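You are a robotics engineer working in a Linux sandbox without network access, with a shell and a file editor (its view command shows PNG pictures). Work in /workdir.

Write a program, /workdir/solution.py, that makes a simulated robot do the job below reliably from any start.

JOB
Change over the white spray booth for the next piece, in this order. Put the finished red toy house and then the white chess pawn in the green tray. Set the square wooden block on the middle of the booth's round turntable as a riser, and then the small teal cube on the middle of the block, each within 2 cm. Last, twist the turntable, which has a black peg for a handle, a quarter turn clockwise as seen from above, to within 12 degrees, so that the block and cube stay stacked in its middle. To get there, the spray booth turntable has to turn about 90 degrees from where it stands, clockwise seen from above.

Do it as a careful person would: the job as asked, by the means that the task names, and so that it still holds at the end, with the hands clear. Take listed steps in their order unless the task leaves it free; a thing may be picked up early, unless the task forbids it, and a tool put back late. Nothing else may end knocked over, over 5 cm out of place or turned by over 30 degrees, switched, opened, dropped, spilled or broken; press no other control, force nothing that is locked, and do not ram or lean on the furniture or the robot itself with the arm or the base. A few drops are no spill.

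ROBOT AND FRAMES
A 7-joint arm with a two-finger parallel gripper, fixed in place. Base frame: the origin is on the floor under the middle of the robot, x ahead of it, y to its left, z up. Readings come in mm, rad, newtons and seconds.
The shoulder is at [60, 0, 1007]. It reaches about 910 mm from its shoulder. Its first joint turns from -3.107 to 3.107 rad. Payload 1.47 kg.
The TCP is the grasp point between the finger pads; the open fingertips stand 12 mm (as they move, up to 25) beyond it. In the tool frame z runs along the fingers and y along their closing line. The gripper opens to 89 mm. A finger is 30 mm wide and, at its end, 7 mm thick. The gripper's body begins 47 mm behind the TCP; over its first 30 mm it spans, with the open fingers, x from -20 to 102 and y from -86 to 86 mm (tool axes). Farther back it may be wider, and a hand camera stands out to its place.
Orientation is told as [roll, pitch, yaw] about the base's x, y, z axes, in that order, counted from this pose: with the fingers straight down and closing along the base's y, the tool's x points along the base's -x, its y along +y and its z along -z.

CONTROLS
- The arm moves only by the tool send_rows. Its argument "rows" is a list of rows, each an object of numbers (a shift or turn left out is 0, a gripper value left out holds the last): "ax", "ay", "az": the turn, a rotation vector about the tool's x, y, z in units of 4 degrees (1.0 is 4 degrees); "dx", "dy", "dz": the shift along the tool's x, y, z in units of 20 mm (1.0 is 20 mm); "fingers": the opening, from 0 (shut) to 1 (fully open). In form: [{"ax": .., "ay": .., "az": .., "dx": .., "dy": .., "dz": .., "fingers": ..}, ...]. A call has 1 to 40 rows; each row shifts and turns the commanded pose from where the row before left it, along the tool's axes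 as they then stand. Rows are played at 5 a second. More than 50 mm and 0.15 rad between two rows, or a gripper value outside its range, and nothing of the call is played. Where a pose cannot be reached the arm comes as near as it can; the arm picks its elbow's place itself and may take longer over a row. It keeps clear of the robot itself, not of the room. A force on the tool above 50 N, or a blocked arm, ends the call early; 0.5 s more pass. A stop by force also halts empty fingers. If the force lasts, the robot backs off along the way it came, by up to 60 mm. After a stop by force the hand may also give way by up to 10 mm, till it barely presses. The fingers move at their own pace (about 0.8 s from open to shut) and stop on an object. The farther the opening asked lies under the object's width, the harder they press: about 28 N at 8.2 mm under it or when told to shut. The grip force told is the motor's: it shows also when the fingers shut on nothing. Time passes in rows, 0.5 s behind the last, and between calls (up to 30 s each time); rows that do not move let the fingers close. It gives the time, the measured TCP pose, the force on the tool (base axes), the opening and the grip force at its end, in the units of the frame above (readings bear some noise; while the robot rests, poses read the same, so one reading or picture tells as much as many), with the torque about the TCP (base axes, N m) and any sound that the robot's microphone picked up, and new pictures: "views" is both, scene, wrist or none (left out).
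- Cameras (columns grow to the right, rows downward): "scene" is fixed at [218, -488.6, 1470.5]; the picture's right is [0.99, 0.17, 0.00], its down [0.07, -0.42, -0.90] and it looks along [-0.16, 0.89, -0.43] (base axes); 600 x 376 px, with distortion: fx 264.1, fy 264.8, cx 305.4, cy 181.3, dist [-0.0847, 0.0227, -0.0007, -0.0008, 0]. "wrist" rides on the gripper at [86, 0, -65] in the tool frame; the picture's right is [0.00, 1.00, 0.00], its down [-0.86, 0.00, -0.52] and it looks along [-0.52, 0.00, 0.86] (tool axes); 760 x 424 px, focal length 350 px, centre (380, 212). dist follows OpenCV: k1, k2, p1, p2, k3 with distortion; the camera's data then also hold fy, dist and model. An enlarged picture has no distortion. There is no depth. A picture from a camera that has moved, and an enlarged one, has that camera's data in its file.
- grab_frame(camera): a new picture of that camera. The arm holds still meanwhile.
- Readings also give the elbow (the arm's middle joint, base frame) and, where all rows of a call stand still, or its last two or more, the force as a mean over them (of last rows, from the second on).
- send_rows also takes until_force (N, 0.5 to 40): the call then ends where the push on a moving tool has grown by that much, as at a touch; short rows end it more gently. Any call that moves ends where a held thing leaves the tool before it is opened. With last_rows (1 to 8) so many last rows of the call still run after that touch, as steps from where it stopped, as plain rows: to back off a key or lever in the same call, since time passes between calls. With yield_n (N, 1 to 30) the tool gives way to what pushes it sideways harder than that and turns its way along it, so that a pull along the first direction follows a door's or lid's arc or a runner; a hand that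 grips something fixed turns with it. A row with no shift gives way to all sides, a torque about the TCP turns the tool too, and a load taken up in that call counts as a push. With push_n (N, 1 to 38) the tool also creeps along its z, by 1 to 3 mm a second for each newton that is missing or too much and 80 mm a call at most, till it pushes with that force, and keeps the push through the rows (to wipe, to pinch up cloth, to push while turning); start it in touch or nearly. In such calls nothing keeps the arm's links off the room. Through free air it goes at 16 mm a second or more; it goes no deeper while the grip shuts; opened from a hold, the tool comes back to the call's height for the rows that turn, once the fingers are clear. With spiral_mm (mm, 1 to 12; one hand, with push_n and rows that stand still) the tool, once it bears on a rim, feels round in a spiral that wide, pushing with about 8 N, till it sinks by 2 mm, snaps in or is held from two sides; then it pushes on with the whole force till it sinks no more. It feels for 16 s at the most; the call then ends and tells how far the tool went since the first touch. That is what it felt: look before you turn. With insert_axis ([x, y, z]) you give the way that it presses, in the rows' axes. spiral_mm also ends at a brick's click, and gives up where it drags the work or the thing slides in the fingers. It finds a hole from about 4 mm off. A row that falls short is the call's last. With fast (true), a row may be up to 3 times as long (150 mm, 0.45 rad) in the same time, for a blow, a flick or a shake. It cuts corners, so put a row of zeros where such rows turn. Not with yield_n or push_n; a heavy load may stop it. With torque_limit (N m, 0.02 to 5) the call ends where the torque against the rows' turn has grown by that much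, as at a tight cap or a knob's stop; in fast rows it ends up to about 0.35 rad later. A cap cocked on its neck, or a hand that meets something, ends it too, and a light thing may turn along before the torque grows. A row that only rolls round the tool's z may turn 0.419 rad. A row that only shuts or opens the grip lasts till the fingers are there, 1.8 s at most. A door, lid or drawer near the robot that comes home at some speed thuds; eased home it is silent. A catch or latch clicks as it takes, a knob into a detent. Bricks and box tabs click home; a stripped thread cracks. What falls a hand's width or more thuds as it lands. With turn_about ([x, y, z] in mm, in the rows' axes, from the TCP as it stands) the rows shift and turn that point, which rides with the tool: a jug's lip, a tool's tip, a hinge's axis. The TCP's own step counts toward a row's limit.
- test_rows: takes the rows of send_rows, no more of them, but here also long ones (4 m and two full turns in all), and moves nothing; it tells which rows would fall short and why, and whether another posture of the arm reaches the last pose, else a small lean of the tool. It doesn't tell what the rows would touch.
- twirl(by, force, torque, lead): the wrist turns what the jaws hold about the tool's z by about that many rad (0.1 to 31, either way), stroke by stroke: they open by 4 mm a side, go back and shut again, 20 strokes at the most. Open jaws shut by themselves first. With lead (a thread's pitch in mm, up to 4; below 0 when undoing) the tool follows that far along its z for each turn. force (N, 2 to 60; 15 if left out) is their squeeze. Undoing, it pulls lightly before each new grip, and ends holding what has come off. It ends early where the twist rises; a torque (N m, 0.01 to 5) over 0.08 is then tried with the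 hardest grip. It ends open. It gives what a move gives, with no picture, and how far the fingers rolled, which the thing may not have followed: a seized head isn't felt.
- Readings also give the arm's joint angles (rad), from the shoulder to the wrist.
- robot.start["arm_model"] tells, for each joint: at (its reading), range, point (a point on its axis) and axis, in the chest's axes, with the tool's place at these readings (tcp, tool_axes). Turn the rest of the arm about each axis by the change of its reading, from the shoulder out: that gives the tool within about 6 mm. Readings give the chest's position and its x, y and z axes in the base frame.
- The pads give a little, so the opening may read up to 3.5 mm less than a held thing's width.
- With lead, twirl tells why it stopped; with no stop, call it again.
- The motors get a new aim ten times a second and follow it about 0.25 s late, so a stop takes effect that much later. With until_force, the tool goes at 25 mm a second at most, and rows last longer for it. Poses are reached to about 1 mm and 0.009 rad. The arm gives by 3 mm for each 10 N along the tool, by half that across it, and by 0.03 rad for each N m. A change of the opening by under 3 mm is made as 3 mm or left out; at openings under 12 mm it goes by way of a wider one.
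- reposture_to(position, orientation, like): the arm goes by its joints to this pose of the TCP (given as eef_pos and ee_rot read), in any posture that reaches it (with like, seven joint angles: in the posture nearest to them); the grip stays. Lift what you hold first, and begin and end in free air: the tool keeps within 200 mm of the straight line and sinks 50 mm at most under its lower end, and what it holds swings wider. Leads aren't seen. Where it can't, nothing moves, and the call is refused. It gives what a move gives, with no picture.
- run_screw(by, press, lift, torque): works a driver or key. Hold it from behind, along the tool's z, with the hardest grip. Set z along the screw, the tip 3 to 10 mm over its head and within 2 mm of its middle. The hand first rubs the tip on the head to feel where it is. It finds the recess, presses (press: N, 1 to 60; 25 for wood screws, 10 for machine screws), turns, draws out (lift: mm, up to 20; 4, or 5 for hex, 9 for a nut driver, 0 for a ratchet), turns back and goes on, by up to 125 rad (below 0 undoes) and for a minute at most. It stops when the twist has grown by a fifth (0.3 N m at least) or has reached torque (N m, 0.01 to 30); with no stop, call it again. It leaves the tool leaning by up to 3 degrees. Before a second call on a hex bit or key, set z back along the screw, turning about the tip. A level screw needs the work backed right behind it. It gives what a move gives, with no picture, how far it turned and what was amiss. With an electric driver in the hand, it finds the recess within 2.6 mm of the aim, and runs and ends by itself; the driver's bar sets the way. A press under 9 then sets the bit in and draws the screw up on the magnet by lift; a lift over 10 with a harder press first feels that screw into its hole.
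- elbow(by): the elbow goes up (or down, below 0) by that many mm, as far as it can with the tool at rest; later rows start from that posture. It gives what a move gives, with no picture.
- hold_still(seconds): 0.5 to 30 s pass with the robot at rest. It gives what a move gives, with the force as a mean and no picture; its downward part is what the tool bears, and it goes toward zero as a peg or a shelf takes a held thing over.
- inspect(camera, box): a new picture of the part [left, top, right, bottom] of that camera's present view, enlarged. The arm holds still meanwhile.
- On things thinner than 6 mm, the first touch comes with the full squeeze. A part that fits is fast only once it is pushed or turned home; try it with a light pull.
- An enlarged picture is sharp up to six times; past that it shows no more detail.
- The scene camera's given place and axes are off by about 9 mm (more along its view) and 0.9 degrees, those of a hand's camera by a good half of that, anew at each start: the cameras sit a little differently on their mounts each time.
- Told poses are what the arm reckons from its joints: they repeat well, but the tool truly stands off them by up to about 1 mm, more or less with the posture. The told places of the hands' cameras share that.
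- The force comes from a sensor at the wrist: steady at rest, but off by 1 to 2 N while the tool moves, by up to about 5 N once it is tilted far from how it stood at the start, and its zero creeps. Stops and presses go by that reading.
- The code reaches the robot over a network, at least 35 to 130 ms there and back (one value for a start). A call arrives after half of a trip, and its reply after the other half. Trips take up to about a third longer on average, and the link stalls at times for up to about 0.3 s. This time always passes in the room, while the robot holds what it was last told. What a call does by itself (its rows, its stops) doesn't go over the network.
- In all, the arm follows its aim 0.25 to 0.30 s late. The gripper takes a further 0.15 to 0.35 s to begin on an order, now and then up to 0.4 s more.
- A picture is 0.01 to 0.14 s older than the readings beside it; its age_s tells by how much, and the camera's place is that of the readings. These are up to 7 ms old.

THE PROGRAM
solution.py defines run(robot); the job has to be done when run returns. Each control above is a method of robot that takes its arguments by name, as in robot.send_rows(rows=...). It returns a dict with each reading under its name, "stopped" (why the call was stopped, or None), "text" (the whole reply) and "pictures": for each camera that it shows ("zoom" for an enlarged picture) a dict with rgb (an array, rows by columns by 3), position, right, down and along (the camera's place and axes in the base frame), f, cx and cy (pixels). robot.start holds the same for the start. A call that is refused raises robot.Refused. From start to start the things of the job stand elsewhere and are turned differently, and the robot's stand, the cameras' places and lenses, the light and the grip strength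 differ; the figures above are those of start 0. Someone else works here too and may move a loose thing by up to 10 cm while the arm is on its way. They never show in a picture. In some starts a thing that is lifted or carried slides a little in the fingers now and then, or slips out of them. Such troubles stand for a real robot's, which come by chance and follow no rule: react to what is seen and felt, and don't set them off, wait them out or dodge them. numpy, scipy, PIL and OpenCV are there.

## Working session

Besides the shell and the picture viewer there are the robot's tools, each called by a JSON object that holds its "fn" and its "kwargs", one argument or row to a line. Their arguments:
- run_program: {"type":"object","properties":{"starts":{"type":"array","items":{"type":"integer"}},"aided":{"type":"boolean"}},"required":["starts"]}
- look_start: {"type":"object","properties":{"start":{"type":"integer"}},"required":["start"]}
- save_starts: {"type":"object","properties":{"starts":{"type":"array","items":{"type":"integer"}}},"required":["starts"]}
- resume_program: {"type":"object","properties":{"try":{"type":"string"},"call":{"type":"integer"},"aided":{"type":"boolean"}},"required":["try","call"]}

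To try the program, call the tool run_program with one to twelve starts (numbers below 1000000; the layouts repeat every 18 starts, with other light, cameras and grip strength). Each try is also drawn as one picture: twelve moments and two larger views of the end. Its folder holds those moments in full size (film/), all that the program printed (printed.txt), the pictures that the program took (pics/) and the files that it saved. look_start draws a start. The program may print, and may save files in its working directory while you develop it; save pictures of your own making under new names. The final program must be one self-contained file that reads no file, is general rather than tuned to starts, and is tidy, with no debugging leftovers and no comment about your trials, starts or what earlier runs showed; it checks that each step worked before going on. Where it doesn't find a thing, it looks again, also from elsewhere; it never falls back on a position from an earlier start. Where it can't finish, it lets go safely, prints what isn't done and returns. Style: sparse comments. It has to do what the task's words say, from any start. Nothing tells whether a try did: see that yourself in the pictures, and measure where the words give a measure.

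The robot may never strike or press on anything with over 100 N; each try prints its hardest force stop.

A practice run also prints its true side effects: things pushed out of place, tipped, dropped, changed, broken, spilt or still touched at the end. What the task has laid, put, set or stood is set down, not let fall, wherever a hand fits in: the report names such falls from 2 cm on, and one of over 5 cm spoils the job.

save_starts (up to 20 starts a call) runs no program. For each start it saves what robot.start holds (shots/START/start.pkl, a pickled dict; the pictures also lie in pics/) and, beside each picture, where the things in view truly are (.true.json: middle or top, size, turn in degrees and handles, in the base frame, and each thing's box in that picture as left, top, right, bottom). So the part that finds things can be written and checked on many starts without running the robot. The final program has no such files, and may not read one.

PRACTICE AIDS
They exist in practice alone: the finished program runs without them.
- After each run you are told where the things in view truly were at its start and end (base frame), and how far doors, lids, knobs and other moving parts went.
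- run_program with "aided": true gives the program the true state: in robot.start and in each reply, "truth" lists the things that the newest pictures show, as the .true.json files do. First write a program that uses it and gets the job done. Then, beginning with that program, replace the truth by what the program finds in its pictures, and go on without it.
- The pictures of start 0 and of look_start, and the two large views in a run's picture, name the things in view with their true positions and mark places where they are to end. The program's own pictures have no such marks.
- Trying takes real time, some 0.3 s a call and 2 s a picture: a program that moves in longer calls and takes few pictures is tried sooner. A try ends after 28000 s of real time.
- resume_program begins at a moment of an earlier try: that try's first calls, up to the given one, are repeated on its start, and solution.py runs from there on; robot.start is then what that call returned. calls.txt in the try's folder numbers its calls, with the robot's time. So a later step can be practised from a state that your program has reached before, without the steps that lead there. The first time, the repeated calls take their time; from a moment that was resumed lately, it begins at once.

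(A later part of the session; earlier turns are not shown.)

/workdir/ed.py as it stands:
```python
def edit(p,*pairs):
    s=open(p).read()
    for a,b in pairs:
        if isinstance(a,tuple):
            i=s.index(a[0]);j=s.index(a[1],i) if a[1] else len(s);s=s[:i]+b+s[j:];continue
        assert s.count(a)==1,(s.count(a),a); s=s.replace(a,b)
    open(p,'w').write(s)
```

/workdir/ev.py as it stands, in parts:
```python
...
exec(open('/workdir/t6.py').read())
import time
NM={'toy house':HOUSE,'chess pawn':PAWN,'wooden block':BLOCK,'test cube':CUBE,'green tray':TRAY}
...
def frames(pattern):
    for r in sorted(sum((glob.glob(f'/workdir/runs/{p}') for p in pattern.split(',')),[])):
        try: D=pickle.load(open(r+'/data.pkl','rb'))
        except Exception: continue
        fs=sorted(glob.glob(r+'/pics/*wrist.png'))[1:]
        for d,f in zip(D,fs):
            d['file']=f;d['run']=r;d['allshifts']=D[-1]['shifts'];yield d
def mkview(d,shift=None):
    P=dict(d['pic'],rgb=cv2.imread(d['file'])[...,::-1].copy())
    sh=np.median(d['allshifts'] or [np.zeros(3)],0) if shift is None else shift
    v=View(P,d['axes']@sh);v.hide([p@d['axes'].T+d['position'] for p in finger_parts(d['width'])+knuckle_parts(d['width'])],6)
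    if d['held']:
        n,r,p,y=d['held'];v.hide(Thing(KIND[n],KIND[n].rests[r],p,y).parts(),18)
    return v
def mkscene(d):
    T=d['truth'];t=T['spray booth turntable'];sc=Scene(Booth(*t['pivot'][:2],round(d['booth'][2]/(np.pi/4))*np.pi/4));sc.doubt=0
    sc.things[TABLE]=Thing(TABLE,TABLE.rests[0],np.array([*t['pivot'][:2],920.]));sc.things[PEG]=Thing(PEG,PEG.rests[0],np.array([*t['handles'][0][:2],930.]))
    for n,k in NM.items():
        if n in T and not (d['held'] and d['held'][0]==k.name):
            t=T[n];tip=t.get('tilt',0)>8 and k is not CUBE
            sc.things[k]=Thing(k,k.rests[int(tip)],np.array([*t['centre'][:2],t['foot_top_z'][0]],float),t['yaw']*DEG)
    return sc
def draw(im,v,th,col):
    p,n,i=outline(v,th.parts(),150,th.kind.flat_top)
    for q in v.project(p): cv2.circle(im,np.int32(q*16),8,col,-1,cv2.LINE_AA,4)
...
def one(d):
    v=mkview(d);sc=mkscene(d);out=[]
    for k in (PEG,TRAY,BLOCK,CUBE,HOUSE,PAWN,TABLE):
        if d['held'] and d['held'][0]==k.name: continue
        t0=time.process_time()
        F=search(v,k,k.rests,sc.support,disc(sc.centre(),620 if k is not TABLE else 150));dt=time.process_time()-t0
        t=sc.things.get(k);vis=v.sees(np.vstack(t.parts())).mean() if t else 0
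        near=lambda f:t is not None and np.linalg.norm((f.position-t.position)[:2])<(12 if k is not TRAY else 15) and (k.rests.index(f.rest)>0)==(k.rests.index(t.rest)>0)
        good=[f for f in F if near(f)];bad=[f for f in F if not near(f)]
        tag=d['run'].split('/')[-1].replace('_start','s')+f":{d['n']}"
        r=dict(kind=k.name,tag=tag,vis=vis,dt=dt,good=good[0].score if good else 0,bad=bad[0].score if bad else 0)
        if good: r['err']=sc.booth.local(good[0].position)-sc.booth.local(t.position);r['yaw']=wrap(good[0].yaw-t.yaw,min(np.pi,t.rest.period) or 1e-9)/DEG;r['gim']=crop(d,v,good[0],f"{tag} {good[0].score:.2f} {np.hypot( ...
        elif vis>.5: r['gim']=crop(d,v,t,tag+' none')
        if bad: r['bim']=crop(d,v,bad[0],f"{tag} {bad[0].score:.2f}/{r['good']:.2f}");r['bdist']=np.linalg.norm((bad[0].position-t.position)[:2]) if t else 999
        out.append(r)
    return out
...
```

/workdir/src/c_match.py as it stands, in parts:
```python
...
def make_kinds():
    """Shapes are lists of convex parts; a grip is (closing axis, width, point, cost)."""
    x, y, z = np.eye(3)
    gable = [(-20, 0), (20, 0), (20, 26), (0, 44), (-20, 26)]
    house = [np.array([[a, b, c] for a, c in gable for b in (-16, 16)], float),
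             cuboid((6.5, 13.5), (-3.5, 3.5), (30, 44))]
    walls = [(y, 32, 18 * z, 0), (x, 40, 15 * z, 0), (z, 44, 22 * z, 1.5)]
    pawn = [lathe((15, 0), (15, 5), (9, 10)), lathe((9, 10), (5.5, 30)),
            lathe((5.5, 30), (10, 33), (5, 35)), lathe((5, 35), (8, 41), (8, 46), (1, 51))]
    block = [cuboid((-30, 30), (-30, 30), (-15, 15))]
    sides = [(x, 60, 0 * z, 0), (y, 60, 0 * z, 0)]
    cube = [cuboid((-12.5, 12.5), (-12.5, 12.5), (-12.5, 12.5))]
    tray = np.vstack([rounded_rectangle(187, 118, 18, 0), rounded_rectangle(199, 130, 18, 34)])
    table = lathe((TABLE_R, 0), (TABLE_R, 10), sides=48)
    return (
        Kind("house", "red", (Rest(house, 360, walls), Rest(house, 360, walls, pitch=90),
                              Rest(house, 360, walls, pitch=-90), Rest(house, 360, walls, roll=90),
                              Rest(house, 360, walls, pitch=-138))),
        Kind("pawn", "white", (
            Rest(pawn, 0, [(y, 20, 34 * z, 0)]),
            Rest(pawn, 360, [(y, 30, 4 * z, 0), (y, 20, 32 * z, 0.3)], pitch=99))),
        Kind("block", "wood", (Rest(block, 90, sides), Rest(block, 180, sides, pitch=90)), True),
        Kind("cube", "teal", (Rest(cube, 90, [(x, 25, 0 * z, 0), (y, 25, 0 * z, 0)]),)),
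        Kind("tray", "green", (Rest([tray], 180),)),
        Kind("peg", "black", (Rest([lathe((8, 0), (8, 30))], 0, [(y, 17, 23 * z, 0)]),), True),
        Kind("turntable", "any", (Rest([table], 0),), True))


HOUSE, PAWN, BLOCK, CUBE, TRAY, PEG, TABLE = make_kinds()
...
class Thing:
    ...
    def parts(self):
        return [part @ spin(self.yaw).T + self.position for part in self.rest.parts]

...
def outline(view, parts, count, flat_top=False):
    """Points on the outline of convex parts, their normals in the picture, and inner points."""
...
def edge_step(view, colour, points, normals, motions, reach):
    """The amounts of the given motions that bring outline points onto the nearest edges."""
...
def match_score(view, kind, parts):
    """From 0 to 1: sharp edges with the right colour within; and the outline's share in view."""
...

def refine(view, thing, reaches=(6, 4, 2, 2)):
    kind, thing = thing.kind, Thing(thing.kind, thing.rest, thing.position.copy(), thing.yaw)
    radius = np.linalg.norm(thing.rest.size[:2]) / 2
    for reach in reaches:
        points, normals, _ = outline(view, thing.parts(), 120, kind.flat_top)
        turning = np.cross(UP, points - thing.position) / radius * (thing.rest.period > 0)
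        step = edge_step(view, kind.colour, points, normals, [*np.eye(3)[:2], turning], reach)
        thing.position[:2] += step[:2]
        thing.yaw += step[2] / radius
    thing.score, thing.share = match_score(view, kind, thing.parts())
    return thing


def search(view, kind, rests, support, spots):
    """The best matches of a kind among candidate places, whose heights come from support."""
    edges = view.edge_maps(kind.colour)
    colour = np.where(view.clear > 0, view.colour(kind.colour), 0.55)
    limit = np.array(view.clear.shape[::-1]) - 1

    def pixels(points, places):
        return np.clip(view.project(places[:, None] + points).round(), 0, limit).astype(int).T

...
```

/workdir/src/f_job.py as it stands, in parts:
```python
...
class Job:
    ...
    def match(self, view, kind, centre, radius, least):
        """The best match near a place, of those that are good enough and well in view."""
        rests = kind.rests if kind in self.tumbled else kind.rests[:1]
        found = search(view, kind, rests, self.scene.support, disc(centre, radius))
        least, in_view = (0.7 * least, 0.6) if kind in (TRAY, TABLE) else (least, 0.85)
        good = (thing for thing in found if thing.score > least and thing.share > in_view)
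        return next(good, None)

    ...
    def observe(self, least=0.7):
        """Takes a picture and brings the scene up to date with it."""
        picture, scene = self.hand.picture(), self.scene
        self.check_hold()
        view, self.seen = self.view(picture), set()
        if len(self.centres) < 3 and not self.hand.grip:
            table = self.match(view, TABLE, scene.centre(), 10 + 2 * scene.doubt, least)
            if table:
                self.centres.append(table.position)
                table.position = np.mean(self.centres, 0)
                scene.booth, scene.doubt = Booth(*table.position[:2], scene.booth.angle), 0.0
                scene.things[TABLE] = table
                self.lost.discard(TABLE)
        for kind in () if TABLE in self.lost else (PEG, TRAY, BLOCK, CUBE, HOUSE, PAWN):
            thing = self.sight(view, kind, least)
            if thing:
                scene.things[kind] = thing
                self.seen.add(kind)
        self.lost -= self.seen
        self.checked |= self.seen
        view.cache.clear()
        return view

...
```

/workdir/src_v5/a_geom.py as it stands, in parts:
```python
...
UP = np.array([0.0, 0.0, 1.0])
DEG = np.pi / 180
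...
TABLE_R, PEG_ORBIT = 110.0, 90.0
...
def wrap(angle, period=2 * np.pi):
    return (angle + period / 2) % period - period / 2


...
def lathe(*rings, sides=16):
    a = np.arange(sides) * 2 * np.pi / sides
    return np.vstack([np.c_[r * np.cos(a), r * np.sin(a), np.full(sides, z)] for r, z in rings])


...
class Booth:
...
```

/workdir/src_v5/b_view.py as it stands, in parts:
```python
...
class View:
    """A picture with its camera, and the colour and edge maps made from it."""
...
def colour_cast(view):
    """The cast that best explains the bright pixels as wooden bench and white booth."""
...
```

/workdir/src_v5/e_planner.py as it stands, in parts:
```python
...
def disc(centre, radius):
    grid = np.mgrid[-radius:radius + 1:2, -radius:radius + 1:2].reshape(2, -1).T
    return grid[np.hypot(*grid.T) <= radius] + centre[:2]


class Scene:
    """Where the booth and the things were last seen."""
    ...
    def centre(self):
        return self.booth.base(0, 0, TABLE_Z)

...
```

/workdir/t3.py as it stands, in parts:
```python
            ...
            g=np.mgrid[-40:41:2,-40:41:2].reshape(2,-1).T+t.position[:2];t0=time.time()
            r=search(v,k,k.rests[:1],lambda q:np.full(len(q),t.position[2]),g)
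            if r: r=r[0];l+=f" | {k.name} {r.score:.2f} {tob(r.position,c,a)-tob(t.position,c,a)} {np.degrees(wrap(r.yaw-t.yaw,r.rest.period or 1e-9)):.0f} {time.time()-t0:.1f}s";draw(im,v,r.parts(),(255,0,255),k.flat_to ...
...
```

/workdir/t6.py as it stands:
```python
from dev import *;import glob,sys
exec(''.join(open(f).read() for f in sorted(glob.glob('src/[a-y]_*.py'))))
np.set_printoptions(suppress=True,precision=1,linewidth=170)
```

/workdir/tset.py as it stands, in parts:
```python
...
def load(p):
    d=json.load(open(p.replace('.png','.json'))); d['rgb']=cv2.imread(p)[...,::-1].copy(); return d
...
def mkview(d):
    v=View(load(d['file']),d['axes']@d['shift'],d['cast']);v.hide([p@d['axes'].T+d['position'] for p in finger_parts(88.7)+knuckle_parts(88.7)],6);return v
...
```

```bash
cd /workdir && python3 - <<'EOF'
from ed import edit
edit('src/c_match.py',
 ("""    table = lathe((TABLE_R, 0), (TABLE_R, 10), sides=48)
""","""    table = lathe((TABLE_R - 1.2, 0), (TABLE_R - 1.2, 10), sides=48)
"""),
 (("def refine(","def search("),'''def refine(view, guess, reaches=(6, 4, 2, 2)):
    kind, thing = guess.kind, Thing(guess.kind, guess.rest, guess.position.copy(), guess.yaw)
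    radius = np.linalg.norm(thing.rest.size[:2]) / 2
    # A wide outline shows any error in the camera's distance, so its height is fitted as well.
    shifts = np.diag([1, 1, kind in (TRAY, TABLE)])
    for reach in reaches:
        points, normals, _ = outline(view, thing.parts(), 120, kind.flat_top)
        turning = np.cross(UP, points - thing.position) / radius * (thing.rest.period > 0)
        step = edge_step(view, kind.colour, points, normals, [*shifts, turning], reach)
        thing.position += step[:3]
        thing.yaw += step[3] / radius
    thing.score, thing.share = match_score(view, kind, thing.parts())
    thing.position[2] = guess.position[2]
    return thing


'''))
EOF
sed -n '/^def refine/,/^    edges = /p' src/c_match.py
cat > t32.py <<'EOF'
exec(open('/workdir/tset.py').read())
DS=pickle.load(open('tset.pkl','rb'))
cnt={};D2=[]
for d in DS:
    cnt[d['run']]=cnt.get(d['run'],0)+1
    if cnt[d['run']]<=7 or '313' in d['run']: D2.append(d)
def one(d):
    v=mkview(d);tr=d['truth'].astype(float);t0=Thing(TABLE,TABLE.rests[0],tr)
    s,sh=match_score(v,TABLE,t0.parts())
    sc=Scene(Booth(tr[0]+31,tr[1]-17,0))
    F=[f for f in search(v,TABLE,TABLE.rests,sc.support,disc(sc.centre(),190)) if f.share>.6]
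    e=[np.linalg.norm((f.position-tr)[:2]) for f in F]
    return d['run'],d['file'][-13:-10],sh,(F[0].score if F else 0),(e[0] if F else 0),max([f.score for f,x in zip(F,e) if x>8] or [0])
with Pool(2) as P: R=P.map(one,D2)
G=[r for r in R if r[2]>.65]
print(len(G),'score',np.percentile([r[3] for r in G],[0,2,10,50]).round(2).tolist(),'err',np.percentile([r[4] for r in G],[50,90,98,100]))
print('low',[(r[0][5:],r[1],round(r[2],2),round(r[3],2),round(r[4],1)) for r in sorted(G,key=lambda r:r[3])[:6]])
print('err',[(r[0][5:],r[1],round(r[2],2),round(r[3],2),round(r[4],1)) for r in sorted([r for r in R if r[3]>.45],key=lambda r:-r[4])[:8]])
print('bad',[(r[0][5:],r[1],round(r[3],2),round(r[5],2)) for r in sorted(R,key=lambda r:-r[5])[:10]])
EOF
export OMP_NUM_THREADS=1 OPENBLAS_NUM_THREADS=1; time python3 t32.py
```

```text
def refine(view, guess, reaches=(6, 4, 2, 2)):
    kind, thing = guess.kind, Thing(guess.kind, guess.rest, guess.position.copy(), guess.yaw)
    radius = np.linalg.norm(thing.rest.size[:2]) / 2
    # A wide outline shows any error in the camera's distance, so its height is fitted as well.
    shifts = np.diag([1, 1, kind in (TRAY, TABLE)])
    for reach in reaches:
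        points, normals, _ = outline(view, thing.parts(), 120, kind.flat_top)
        turning = np.cross(UP, points - thing.position) / radius * (thing.rest.period > 0)
        step = edge_step(view, kind.colour, points, normals, [*shifts, turning], reach)
        thing.position += step[:3]
        thing.yaw += step[3] / radius
    thing.score, thing.share = match_score(view, kind, thing.parts())
    thing.position[2] = guess.position[2]
    return thing


def search(view, kind, rests, support, spots):
    """The best matches of a kind among candidate places, whose heights come from support."""
    edges = view.edge_maps(kind.colour)
138 score [0.29, 0.66, 0.76, 0.86] err [  2.    3.5   5.1 220.3]
low [('029_start30', '034', 0.77, 0.29, np.float64(220.3)), ('031_start109', '007', 0.69, 0.57, np.float64(6.4)), ('027_start20', '019', 0.72, 0.64, np.float64(12.6)), ('030_start101', '015', 0.82, 0.67, np.float64(2.7)), ('029_start27', '032', 0.88, 0.69, np.float64(3.5)), ('047_start313', '044', 1.0, 0.71, np.float64(2.5))]
err [('027_start20', '019', 0.72, 0.64, np.float64(12.6)), ('031_start109', '007', 0.69, 0.57, np.float64(6.4)), ('029_start30', '022', 0.59, 0.54, np.float64(5.9)), ('041_start110', '019', 0.6, 0.62, np.float64(4.8)), ('040_start103', '008', 0.78, 0.8, np.float64(4.7)), ('042_start205', '010', 0.74, 0.74, np.float64(3.9)), ('030_start100', '024', 0.86, 0.82, np.float64(3.9)), ('025_start6', '010', 0.66, 0.9, np.float64(3.8))]
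bad [('027_start20', '019', 0.64, 0.64), ('042_start205', '010', 0.74, 0.58), ('027_start11', '035', 0.78, 0.46), ('040_start0', '024', 0.79, 0.46), ('031_start107', '006', 0.95, 0.42), ('040_start0', '034', 0.73, 0.42), ('029_start28', '006', 0.92, 0.4), ('029_start33', '004', 0.88, 0.4), ('040_start0', '006', 0.94, 0.38), ('046_start329', '015', 0.77, 0.38)]
real	0m47.677s
user	1m29.424s
sys	0m4.003s
```

```bash
cd /workdir && python3 - <<'EOF'
from ed import edit
edit('ev.py',
 ("    v=View(P,d['axes']@sh);","    v=View(P,d['axes']@sh,d['cast']);v.scale=lambda p:v.f/((p-v.position)@v.axes[2]);"),
 ("        fs=sorted(glob.glob(r+'/pics/*wrist.png'))[1:]\n","        fs=sorted(glob.glob(r+'/pics/*wrist.png'));cast=colour_cast(View(dict(D[0]['pic'],rgb=cv2.imread(fs[0])[...,::-1].copy())));fs=fs[1:]\n"),
 ("d['file']=f;","d['cast']=cast;d['file']=f;"),
 ("search(v,k,k.rests,","search(v,k,k.rests[:1],"))
EOF
export OMP_NUM_THREADS=1 OPENBLAS_NUM_THREADS=1; time timeout 570 python3 ev.py '047_*,041_start11[2-5],029_start[23][0-3],027_start20' 1
```

```text
real	9m30.061s
user	6m7.519s
sys	1m5.919s
```

```bash
cd /workdir && pkill -f ev.py; free -m; export OMP_NUM_THREADS=1 OPENBLAS_NUM_THREADS=1; cat > t33.py <<'EOF'
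exec(open('/workdir/ev.py').read().split("if __name__")[0])
from multiprocessing import Pool
def one(d):
    if 'green tray' not in d['truth']: return
    v=mkview(d);sc=mkscene(d);t=sc.things[TRAY]
    s,sh=match_score(v,TRAY,t.parts())
    if sh<.55: return
    F=[f for f in search(v,TRAY,TRAY.rests,sc.support,disc(t.position+[20,-11,0],130)) if f.share>.55]
    if not F: return
    return d['run'].split('/')[-1],d['n'],round(sh,2),round(F[0].score,2),round(float(np.linalg.norm((F[0].position-t.position)[:2])),1),round(float(wrap(F[0].yaw-t.yaw,np.pi)/DEG),1)
fr=[d for d in frames(sys.argv[1]) if d['booth'] and 'spray booth turntable' in d['truth']]
with Pool(2) as p: R=[r for r in p.map(one,fr,4) if r]
print(len(R),'score',np.percentile([r[3] for r in R],[0,2,10,50]).round(2).tolist(),'err',np.percentile([r[4] for r in R],[50,90,98,100]))
print(sorted(R,key=lambda r:r[3])[:8]);print(sorted(R,key=lambda r:-r[4])[:8])
EOF
time timeout 280 python3 t33.py '047_*,041_start11[2-5],029_start[23][0-3],027_start20'; sed -i 's/kind in (TRAY, TABLE)\])/kind in (TABLE,)])/' src/c_match.py;  time timeout 280 python3 t33.py '047_*,041_start11[2-5],029_start[23][0-3],027_start20'; sed -i 's/kind in (TABLE,)\])/kind in (TRAY, TABLE)])/' src/c_match.py; grep -n "np.diag(\[1, 1, kind" src/c_match.py
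```

```text
               total        used        free      shared  buff/cache   available
Mem:            3984         282        3794          13          62        3702
Swap:              0           0           0
149:    shifts = np.diag([1, 1, kind in (TRAY, TABLE)])
real	4m40.017s
user	0m58.425s
sys	0m16.269s

real	4m40.023s
user	0m54.145s
sys	0m17.581s
```

```bash
cd /workdir && pkill -f t33.py; export OMP_NUM_THREADS=1 OPENBLAS_NUM_THREADS=1; sed -i 's/^import time$/import time; cv2.setNumThreads(0)/' ev.py
time timeout 200 python3 t33.py '047_*,041_start11[2-5],029_start[23][0-3],027_start20'; sed -i 's/kind in (TRAY, TABLE)\])/kind in (TABLE,)])/' src/c_match.py;  time timeout 200 python3 t33.py '047_*,041_start11[2-5],029_start[23][0-3],027_start20'; sed -i 's/kind in (TABLE,)\])/kind in (TRAY, TABLE)])/' src/c_match.py; grep -n "np.diag(\[1, 1, kind" src/c_match.py
```

```text
149:    shifts = np.diag([1, 1, kind in (TRAY, TABLE)])
real	3m20.019s
user	0m56.263s
sys	0m31.839s

real	3m20.025s
user	0m58.683s
sys	0m16.133s
```

```bash
cd /workdir && pkill -f t33.py; export OMP_NUM_THREADS=1 OPENBLAS_NUM_THREADS=1; sed -i 's/^with Pool(2) as p: R=.*/R=[r for r in map(one,fr) if r]/' t33.py
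time timeout 200 python3 t33.py '047_*,041_start11[2-5],029_start[23][0-3],027_start20' 2>&1 | tail -20
```

```text
58 score [0.1, 0.12, 0.41, 0.91] err [ 2.6 31.3 69.1 73.1]
[('041_start114', 9, 0.56, 0.1, 38.6, 22.6), ('029_start30', 17, 0.57, 0.11, 37.0, -15.1), ('041_start115', 7, 0.61, 0.2, 58.0, 4.3), ('029_start31', 7, 0.57, 0.26, 73.1, 1.6), ('041_start112', 10, 0.59, 0.26, 70.9, 0.1), ('047_start36', 8, 0.61, 0.34, 21.8, 1.9), ('029_start30', 10, 0.58, 0.44, 15.5, 0.5), ('047_start313', 14, 0.65, 0.48, 28.8, 0.9)]
[('029_start31', 7, 0.57, 0.26, 73.1, 1.6), ('041_start112', 10, 0.59, 0.26, 70.9, 0.1), ('041_start115', 7, 0.61, 0.2, 58.0, 4.3), ('047_start313', 11, 0.92, 0.54, 51.6, 0.5), ('041_start114', 9, 0.56, 0.1, 38.6, 22.6), ('029_start30', 17, 0.57, 0.11, 37.0, -15.1), ('047_start313', 14, 0.65, 0.48, 28.8, 0.9), ('047_start313', 28, 1.0, 0.66, 26.7, 0.5)]
real	2m25.320s
user	2m22.004s
sys	0m2.872s
```

```bash
cd /workdir && export OMP_NUM_THREADS=1 OPENBLAS_NUM_THREADS=1; sed -i 's/kind in (TRAY, TABLE)\])/kind is TABLE])/' src/c_match.py;  time timeout 400 python3 t33.py '047_*,041_start11[2-5],029_start[23][0-3],027_start20'; dmesg 2>/dev/null | tail -3
```

```text
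58 score [0.1, 0.19, 0.45, 0.84] err [ 3.5 24.1 67.5 70.8]
[('041_start114', 9, 0.56, 0.1, 37.7, 21.3), ('041_start115', 7, 0.61, 0.18, 28.6, -27.4), ('029_start31', 7, 0.57, 0.26, 70.8, 1.3), ('041_start112', 10, 0.59, 0.27, 70.1, -0.0), ('047_start36', 8, 0.61, 0.32, 22.0, 2.5), ('047_start313', 28, 1.0, 0.43, 9.4, 8.2), ('047_start313', 14, 0.65, 0.46, 29.7, 1.2), ('029_start30', 10, 0.58, 0.48, 10.8, 2.0)]
[('029_start31', 7, 0.57, 0.26, 70.8, 1.3), ('041_start112', 10, 0.59, 0.27, 70.1, -0.0), ('047_start313', 11, 0.92, 0.56, 51.6, 1.3), ('041_start114', 9, 0.56, 0.1, 37.7, 21.3), ('047_start313', 14, 0.65, 0.46, 29.7, 1.2), ('041_start115', 7, 0.61, 0.18, 28.6, -27.4), ('047_start313', 18, 0.79, 0.86, 22.2, 1.1), ('047_start36', 8, 0.61, 0.32, 22.0, 2.5)]
real	2m30.917s
user	2m27.791s
sys	0m2.543s
```

```bash
cd /workdir && export OMP_NUM_THREADS=1 OPENBLAS_NUM_THREADS=1; cat > t34.py <<'EOF'
exec(open('/workdir/ev.py').read().split("if __name__")[0])
def refine2(view,guess,free,reaches=(10,6,4,2,2)):
    thing=Thing(guess.kind,guess.rest,guess.position.copy(),guess.yaw);radius=118
    for reach in reaches:
        points,normals,_=outline(view,thing.parts(),120)
        step=edge_step(view,'green',points,normals,[*np.diag([1,1,free]),np.cross(UP,points-thing.position)/radius],reach)
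        thing.position+=step[:3];thing.yaw+=step[3]/radius
    thing.score,thing.share=match_score(view,TRAY,thing.parts());return thing
ims=[];L=[]
for d in frames(sys.argv[1]):
    if not d['booth'] or 'green tray' not in d['fresh'] or 'spray booth turntable' not in d['truth']: continue
    v=mkview(d);t=mkscene(d).things[TRAY]
    s,sh=match_score(v,TRAY,t.parts())
    if sh<.55: continue
    a,b=refine2(v,t,0),refine2(v,t,1)
    L.append((a.score,b.score,np.hypot(*(a.position-t.position)[:2]),np.hypot(*(b.position-t.position)[:2]),(b.position-t.position)[2]))
    if min(a.score,b.score)<.6 or '313' in d['run']:
        print(d['run'][-13:],d['n'],round(sh,2),np.round(L[-1],2).tolist())
        im=cv2.imread(d['file']);draw(im,v,t,(0,0,255));draw(im,v,b,(255,0,255))
        ims.append(cv2.putText(cv2.resize(im,(506,282),interpolation=cv2.INTER_AREA),d['run'][-8:]+f":{d['n']}",(5,20),0,.7,(0,255,255),2))
print(np.percentile(L,[0,10,50,90,100],axis=0).round(2).tolist())
ims=ims[:15]
while len(ims)%3: ims.append(ims[0]*0)
cv2.imwrite('a.png',np.vstack([np.hstack(ims[i:i+3]) for i in range(0,len(ims),3)]))
EOF
time python3 t34.py '047_*,041_start11[2-5],029_start[23][0-3],027_start20'
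```

```text
s/029_start31 21 1.0 [0.96, 0.57, 1.23, 4.21, -2.68]
/047_start313 3 1.0 [0.66, 0.96, 3.33, 1.7, -6.85]
/047_start313 11 0.92 [0.46, 0.5, 4.74, 6.33, 4.26]
/047_start313 14 0.65 [0.96, 1.0, 1.14, 0.95, -0.87]
/047_start313 15 0.64 [0.97, 1.0, 1.57, 1.43, -0.63]
/047_start313 17 0.68 [0.95, 0.95, 2.26, 1.43, -1.36]
/047_start313 18 0.79 [0.85, 0.96, 1.85, 0.44, -2.27]
/047_start313 28 1.0 [0.59, 0.98, 0.97, 1.59, -4.47]
[[0.46, 0.5, 0.08, 0.4, -12.2], [0.73, 0.89, 0.56, 0.49, -6.76], [0.96, 0.98, 1.2, 1.4, -1.26], [1.0, 1.0, 3.37, 3.71, 0.52], [1.0, 1.0, 4.96, 6.59, 4.26]]
real	0m10.653s
user	0m9.263s
sys	0m1.328s
```

View /workdir/a.png

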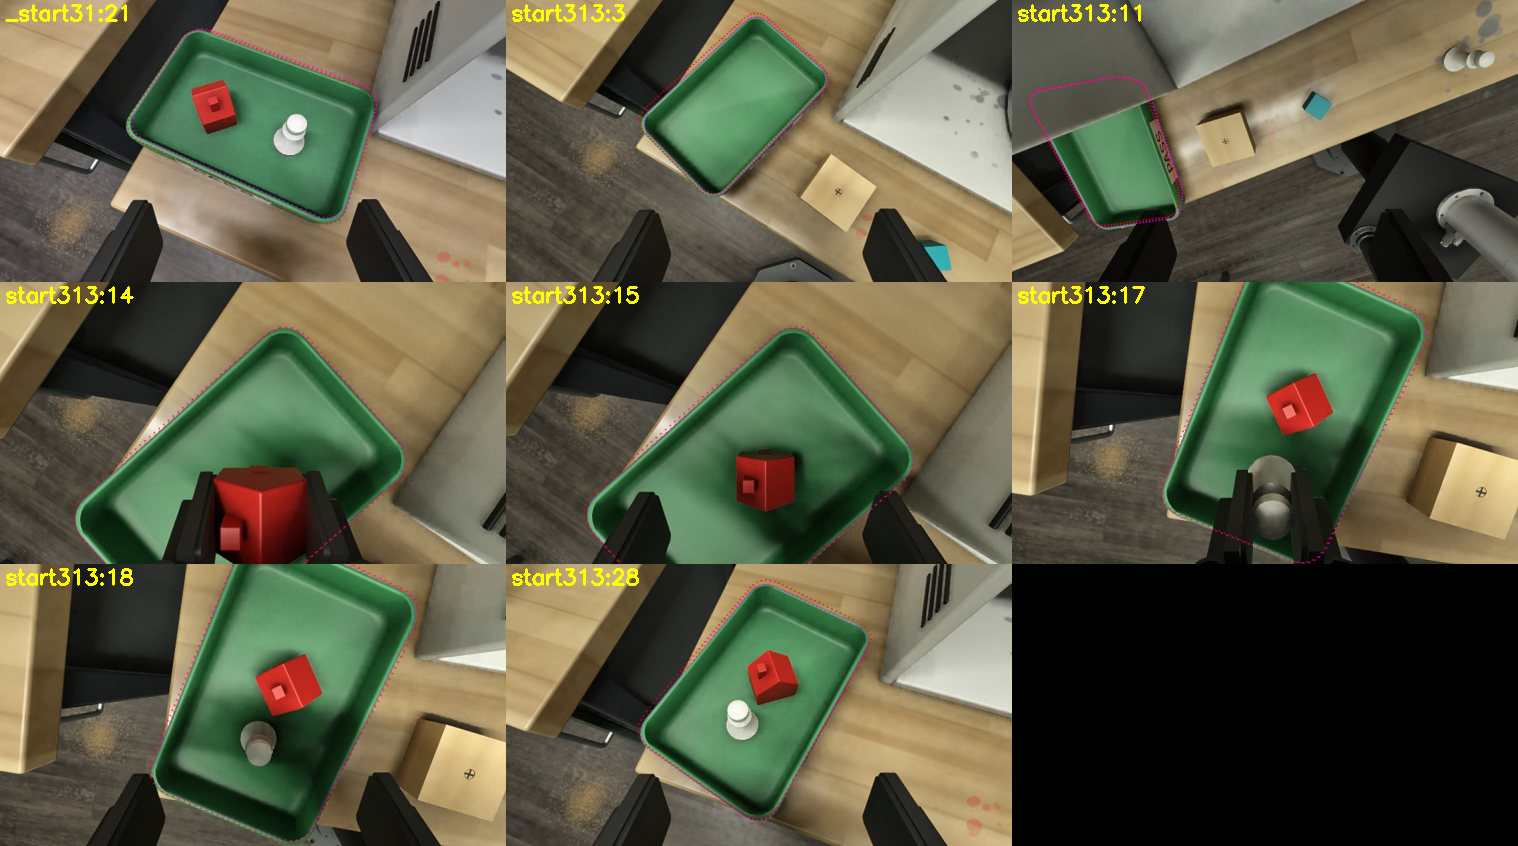

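```bash
cd /workdir && export OMP_NUM_THREADS=1 OPENBLAS_NUM_THREADS=1; sed -i 's/kind is TABLE\])/kind in (TRAY, TABLE)])/' src/c_match.py; cat > t35.py <<'EOF'
exec(open('/workdir/ev.py').read().split("if __name__")[0])
refine0=refine
for d in frames(sys.argv[1]):
    if not d['booth'] or 'green tray' not in d['fresh'] or 'spray booth turntable' not in d['truth']: continue
    v=mkview(d);sc=mkscene(d);t=sc.things[TRAY]
    s,sh=match_score(v,TRAY,t.parts())
    if sh<.75: continue
    C=[];refine=lambda v,x:(C.append(x),x)[1]
    search(v,TRAY,TRAY.rests,sc.support,disc(t.position+[20,-11,0],130))
    l=f"{d['run'][-8:]} {d['n']:2} share {sh:.2f}"
    for reaches in ((6,4,2,2),(10,6,4,2,2),(14,10,6,4,2,2)):
        F=[f for f in sorted((refine0(v,c,reaches) for c in C),key=Thing.merit,reverse=True) if f.share>.6]
        l+=f" | {F[0].score:.2f} {np.linalg.norm((F[0].position-t.position)[:2]):5.1f}" if F else ' | none'
    print(l,flush=True)
EOF
(timeout 500 python3 t35.py '047_*,041_start11[2-5],040_start1*' > o1.txt &  timeout 500 python3 t35.py '029_*,027_start2*' > o2.txt; wait); cat o1.txt o2.txt
```

```text
start103  2 share 0.76 | 0.87   9.9 | 0.83  21.2 | 0.84  28.2
start103  3 share 0.96 | 0.98   1.7 | 0.98   1.7 | 0.95   2.0
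start103 24 share 1.00 | 0.97   0.6 | 0.97   0.6 | 0.95   4.9
start110  3 share 0.87 | 0.82   1.6 | 0.99   4.0 | 0.99   4.0
start110 14 share 0.82 | 0.94   2.5 | 0.91   2.6 | 0.91   2.7
start110 30 share 0.79 | 1.00   1.4 | 0.96   2.5 | 0.96   2.5
_start15  3 share 1.00 | 0.92   3.5 | 0.89   3.9 | 0.88   4.5
_start15 12 share 0.79 | 0.84   2.5 | 0.87   2.8 | 0.96   3.0
start112  3 share 1.00 | 0.77   1.8 | 0.95   1.4 | 0.95   1.4
start112 13 share 0.82 | 0.97   0.8 | 0.97   0.8 | 0.97   0.8
start112 14 share 0.94 | 0.73   1.5 | 0.96   1.1 | 0.96   1.1
start114  3 share 1.00 | 0.97   1.5 | 0.97   2.4 | 0.97   2.4
start114 13 share 0.84 | 0.91   2.4 | 0.91   2.5 | 0.91   2.5
start115  3 share 1.00 | 0.92   0.8 | 0.95   3.5 | 0.95   3.5
start115 10 share 0.82 | 0.95   1.6 | 0.99   0.5 | 0.94   1.6
start115 11 share 0.95 | 0.96   1.2 | 1.00   0.5 | 1.00   0.5
_start20  3 share 0.87 | 0.97   4.3 | 0.97   4.3 | 0.97   4.3
_start20 14 share 0.85 | 0.94   1.6 | 0.96   3.4 | 0.96   3.4
_start20 25 share 0.79 | 0.97   3.2 | 0.97   3.2 | 0.97   3.2
_start22  3 share 1.00 | 0.75   1.9 | 0.95   2.1 | 0.95   2.1
_start22 13 share 0.75 | 1.00   0.8 | 1.00   0.8 | 1.00   0.8
_start22 14 share 0.93 | 0.86   2.1 | 0.86   2.1 | 0.86   2.1
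_start22 24 share 0.94 | 0.96   1.9 | 0.98   4.8 | 0.98   4.8
_start25  3 share 1.00 | 0.89   2.5 | 0.97   5.2 | 0.87  13.5
_start25 10 share 0.78 | 0.95   1.0 | 0.99   1.9 | 0.97   3.4
_start25 11 share 0.93 | 0.96   0.9 | 0.96   3.6 | 0.96   3.7
_start25 21 share 0.77 | 0.95   2.0 | 0.95   2.0 | 0.92   6.1
_start27  3 share 1.00 | 0.85   2.2 | 0.93  12.6 | 0.72   1.9
_start27  6 share 0.96 | none | none | none
_start27  9 share 1.00 | 0.98   1.6 | 0.99   5.8 | 0.99   5.8
_start27 28 share 1.00 | 1.00   0.9 | 1.00   0.9 | 0.97   5.1
_start28  3 share 0.77 | 0.89  18.6 | 0.92   6.5 | 0.92   6.5
_start28 11 share 0.78 | 1.00   1.3 | 1.00   1.2 | 1.00   1.2
_start28 21 share 0.98 | 1.00   1.6 | 0.94   4.1 | 0.94   6.4
_start30  3 share 1.00 | 0.84   2.5 | 0.92   2.9 | 0.93   3.1
_start30 27 share 0.96 | 0.91   2.9 | 0.84   2.6 | 0.90   2.9
_start31  2 share 0.76 | 0.85  10.4 | 0.86  10.4 | 0.85   9.6
_start31  3 share 0.96 | 0.98   2.0 | 0.97   2.0 | 0.97   2.9
_start31 21 share 1.00 | 0.95   1.3 | 0.95   1.3 | 0.88  10.7
_start33 25 share 0.76 | 1.00   1.2 | 1.00   1.2 | 1.00   1.2
_start36  3 share 1.00 | 0.73   2.9 | 0.79   3.3 | 0.79   3.3
```

```bash
cd /workdir && python3 - <<'EOF'
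from ed import edit
edit('src/c_match.py',
 ("""    # A wide outline shows any error in the camera's distance, so its height is fitted as well.
    shifts = np.diag([1, 1, kind in (TRAY, TABLE)])
""","""    # The turntable's wide rim shows any error in the camera's distance: fit its height as well.
    shifts = np.diag([1, 1, kind is TABLE])
"""))
edit('src/f_job.py',
 ("""        least, in_view = (0.7 * least, 0.6) if kind in (TRAY, TABLE) else (least, 0.85)
""","""        least, in_view = {TRAY: (0.7 * least, 0.6), TABLE: (least, 0.65)}.get(kind, (least, 0.85))
"""),
 ("np.mean(self.centres, 0)","np.median(self.centres, 0)"))
EOF
awk 'length>100' src/*.py; ./mk.sh && echo ok; cat > t36.py <<'EOF'
exec(open('/workdir/ev.py').read().split("if __name__")[0])
# small things: score of a refined fit from the truth, and by search, in views that show them whole
for pat in sys.argv[1:]:
  S={}
  for d in frames(pat):
    if not d['booth'] or 'spray booth turntable' not in d['truth']: continue
    v=mkview(d);sc=mkscene(d)
    for n,k in list(NM.items())[:4]+[('spray booth turntable',PEG)]:
        if n not in d['fresh'] or k not in sc.things or sc.things[k].rest is not k.rests[0]: continue
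        t=sc.things[k]
        if match_score(v,k,t.parts())[1]<.97: continue
        F=search(v,k,k.rests[:1],sc.support,disc(t.position,60))
        S.setdefault(k.name,[]).append(f"{d['n']}:{F[0].score:.2f}/{np.linalg.norm((F[0].position-t.position)[:2]):.0f}" if F else f"{d['n']}:-")
  print(pat)
  for k in S: print('  ',k,*S[k])
EOF
export OMP_NUM_THREADS=1 OPENBLAS_NUM_THREADS=1; time timeout 500 python3 t36.py 047_start313 047_start36 047_start105
```

```text
ok
047_start313
   house 1:1.00/2 10:0.97/5 12:0.99/2 13:0.82/1 15:0.87/1 17:0.99/2 18:0.99/2 28:0.98/3
   peg 1:0.94/2 5:1.00/1 7:0.80/1 10:0.89/9 12:0.91/3 13:0.86/1 22:0.91/0 24:0.99/1 25:0.99/1 26:0.98/1 27:0.99/2
   block 2:0.96/6 3:0.95/2 11:0.95/5 19:0.99/1 22:0.84/1 26:0.93/2 27:0.95/2
   cube 2:0.98/4 4:0.94/7 11:0.97/4 21:0.98/1 23:0.98/1 24:0.67/2 25:0.79/3 26:0.95/3 27:0.97/3
   pawn 4:0.94/4 5:0.89/3 10:0.92/4 11:0.85/2 16:1.00/2 18:1.00/2 28:1.00/1
047_start36
   peg 1:0.99/2 6:0.95/1 17:0.99/2 19:0.95/2 21:0.99/1 22:0.98/1 23:0.98/1 24:0.81/1
   pawn 2:0.99/2 4:0.91/4 5:0.99/3 10:0.88/1 13:1.00/1 25:0.99/2
   block 2:0.87/2 14:0.98/0 15:0.99/1 18:0.85/2 19:0.92/1 23:0.98/1 24:0.96/1
   cube 2:0.98/3 5:0.98/2 16:0.98/1 17:0.99/4 18:1.00/3 23:0.99/0 24:0.98/1
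   house 5:0.99/5 7:0.99/2 9:0.97/1 12:0.96/1 25:0.90/1
047_start105
   house 1:1.00/2 4:0.93/2 5:0.98/1 7:0.93/0 20:0.98/0
   pawn 1:0.98/1 4:0.98/1 8:0.97/0 10:1.00/1
   peg 1:1.00/2 4:0.99/2 5:0.96/2 14:0.88/3 16:1.00/2 17:0.97/1 18:0.99/1 19:0.97/0
   block 2:0.90/2 11:0.97/1 12:1.00/1 14:0.98/2 15:1.00/1 18:0.98/1 19:0.97/1
   cube 2:0.91/2 13:0.98/1 15:0.97/1 18:0.95/2 19:0.98/2
real	0m27.767s
user	0m25.385s
sys	0m1.843s
```

{"fn": "run_program", "kwargs": {
  "starts": [313,20,109],
  "aided": true
}}

```text
start 313: the program ran to its end; ended at 288 s after 145 calls; force stops 0; side effects: none; picture: runs/048_start313/film.png
truly, at the start (base frame, mm): toy house middle [432.0, 498.0, 952.0], turned 125.0 degrees; green tray middle [15.0, 706.0, 917.0], turned 31.0 degrees; chess pawn middle [295.0, 346.0, 925.0], turned -34.0 degrees; wooden block middle [99.0, 577.0, 915.0], turned 38.0 degrees; spray booth turntable top top [431.0, 573.0, 930.0], turned -45.0 degrees; test cube middle [181.0, 484.0, 912.0], turned -10.0 degrees; spray booth turntable middle [432.0, 572.0, 923.0], turned to 0.0 degrees (shut 0.0, open 360.0)
truly, at the end (base frame, mm): toy house middle [32.0, 713.0, 926.0], turned -179.0 degrees; green tray middle [15.0, 706.0, 917.0], turned 31.0 degrees; chess pawn middle [-16.0, 685.0, 929.0], turned -69.0 degrees; wooden block middle [429.0, 573.0, 945.0], turned -91.0 degrees; spray booth turntable top top [431.0, 573.0, 930.0], turned -134.0 degrees; test cube middle [430.0, 572.0, 972.0], turned -2.0 degrees; spray booth turntable middle [431.0, 572.0, 923.0], turned to -88.7 degrees (shut 0.0, open 360.0); primed drawer middle [239.0, 591.0, 719.0], slid to 0.0 (shut 0.0, open 380.0)
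truly, parts that move: spray booth turntable turns from 0 (shut) to 360 (open) degrees: 0 at the start, -88.7 to 0.2 on the way, -88.7 at the end; primer sprayer trigger turns from 0 (shut) to 20 (open) degrees: -0 at the start, -0 to -0 on the way, -0 at the end; primed drawer slides from 0 (shut) to 380 (open) mm: 0 at the start, 0 to 0 on the way, 0 at the end; moulds drawer slides from 0 (shut) to 380 (open) mm: 0 at the start, 0 to 0 on the way, 0 at the end
 go the block slipped out;  pick the block was missed
calls 145 pics 25 cpu 48 mem 242

start 20: the program ran to its end; ended at 290 s after 157 calls; force stops 0; side effects: none; picture: runs/048_start20/film.png
truly, at the start (base frame, mm): toy house middle [463.0, 505.0, 952.0], turned -60.0 degrees; green tray middle [44.0, 754.0, 917.0], turned 29.0 degrees; chess pawn middle [224.0, 457.0, 925.0], turned 47.0 degrees; wooden block middle [85.0, 535.0, 915.0], turned 156.0 degrees; spray booth turntable top top [431.0, 573.0, 930.0], turned -45.0 degrees; test cube middle [158.0, 501.0, 912.0], turned 145.0 degrees; spray booth turntable middle [432.0, 572.0, 923.0], turned to 0.0 degrees (shut 0.0, open 360.0)
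truly, at the end (base frame, mm): toy house middle [27.0, 742.0, 926.0], turned -2.0 degrees; green tray middle [44.0, 754.0, 917.0], turned 29.0 degrees; chess pawn middle [80.0, 772.0, 929.0], turned 58.0 degrees; wooden block middle [429.0, 571.0, 945.0], turned 87.0 degrees; spray booth turntable top top [431.0, 573.0, 930.0], turned -134.0 degrees; test cube middle [429.0, 570.0, 972.0], turned 87.0 degrees; spray booth turntable middle [431.0, 572.0, 923.0], turned to -89.3 degrees (shut 0.0, open 360.0)
truly, parts that move: spray booth turntable turns from 0 (shut) to 360 (open) degrees: 0 at the start, -89.3 to 0.7 on the way, -89.3 at the end; primed drawer slides from 0 (shut) to 380 (open) mm: 0 at the start, 0 to 0 on the way, 0 at the end

calls 157 pics 25 cpu 36 mem 297

start 109: the program ran to its end; ended at 239 s after 126 calls; force stops 0; side effects: none; picture: runs/048_start109/film.png
truly, at the start (base frame, mm): toy house middle [576.0, -391.0, 952.0], turned -43.0 degrees; green tray middle [805.0, -35.0, 917.0], turned -151.0 degrees; chess pawn middle [503.0, -252.0, 925.0], turned -13.0 degrees; wooden block middle [620.0, 19.0, 915.0], turned 51.0 degrees; spray booth turntable top top [608.0, -396.0, 930.0], turned -135.0 degrees; test cube middle [543.0, -89.0, 912.0], turned 31.0 degrees; spray booth turntable middle [607.0, -397.0, 923.0], turned to -0.0 degrees (shut 0.0, open 360.0); spray booth fan switch middle [328.0, -427.0, 1327.0], turned to -0.0 degrees (shut 0.0, open 50.0); primer sprayer trigger middle [279.0, -499.0, 1066.0], turned to -0.0 degrees (shut 0.0, open 20.0); primer sprayer middle [258.0, -520.0, 1006.0], turned -135.0 degrees
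truly, at the end (base frame, mm): toy house middle [823.0, -24.0, 926.0], turned -48.0 degrees; green tray middle [805.0, -35.0, 917.0], turned -152.0 degrees; chess pawn middle [772.0, -52.0, 929.0], turned -2.0 degrees; wooden block middle [610.0, -396.0, 945.0], turned -7.0 degrees; spray booth turntable top top [608.0, -396.0, 930.0], turned 134.0 degrees; test cube middle [610.0, -396.0, 972.0], turned -7.0 degrees; spray booth turntable middle [607.0, -395.0, 923.0], turned to -91.2 degrees (shut 0.0, open 360.0); primed drawer middle [627.0, -203.0, 719.0], slid to 0.0 (shut 0.0, open 380.0)
truly, parts that move: spray booth turntable turns from 0 (shut) to 360 (open) degrees: -0 at the start, -91.2 to -0 on the way, -91.2 at the end; spray booth fan switch turns from 0 (shut) to 50 (open) degrees: -0 at the start, -0 to -0 on the way, -0 at the end; primer sprayer trigger turns from 0 (shut) to 20 (open) degrees: -0 at the start, -0 to -0 on the way, -0 at the end; primed drawer slides from 0 (shut) to 380 (open) mm: 0 at the start, 0 to 0 on the way, 0 at the end; moulds drawer slides from 0 (shut) to 380 (open) mm: 0 at the start, 0 to 0 on the way, 0 at the end

calls 126 pics 20 cpu 28 mem 242
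```

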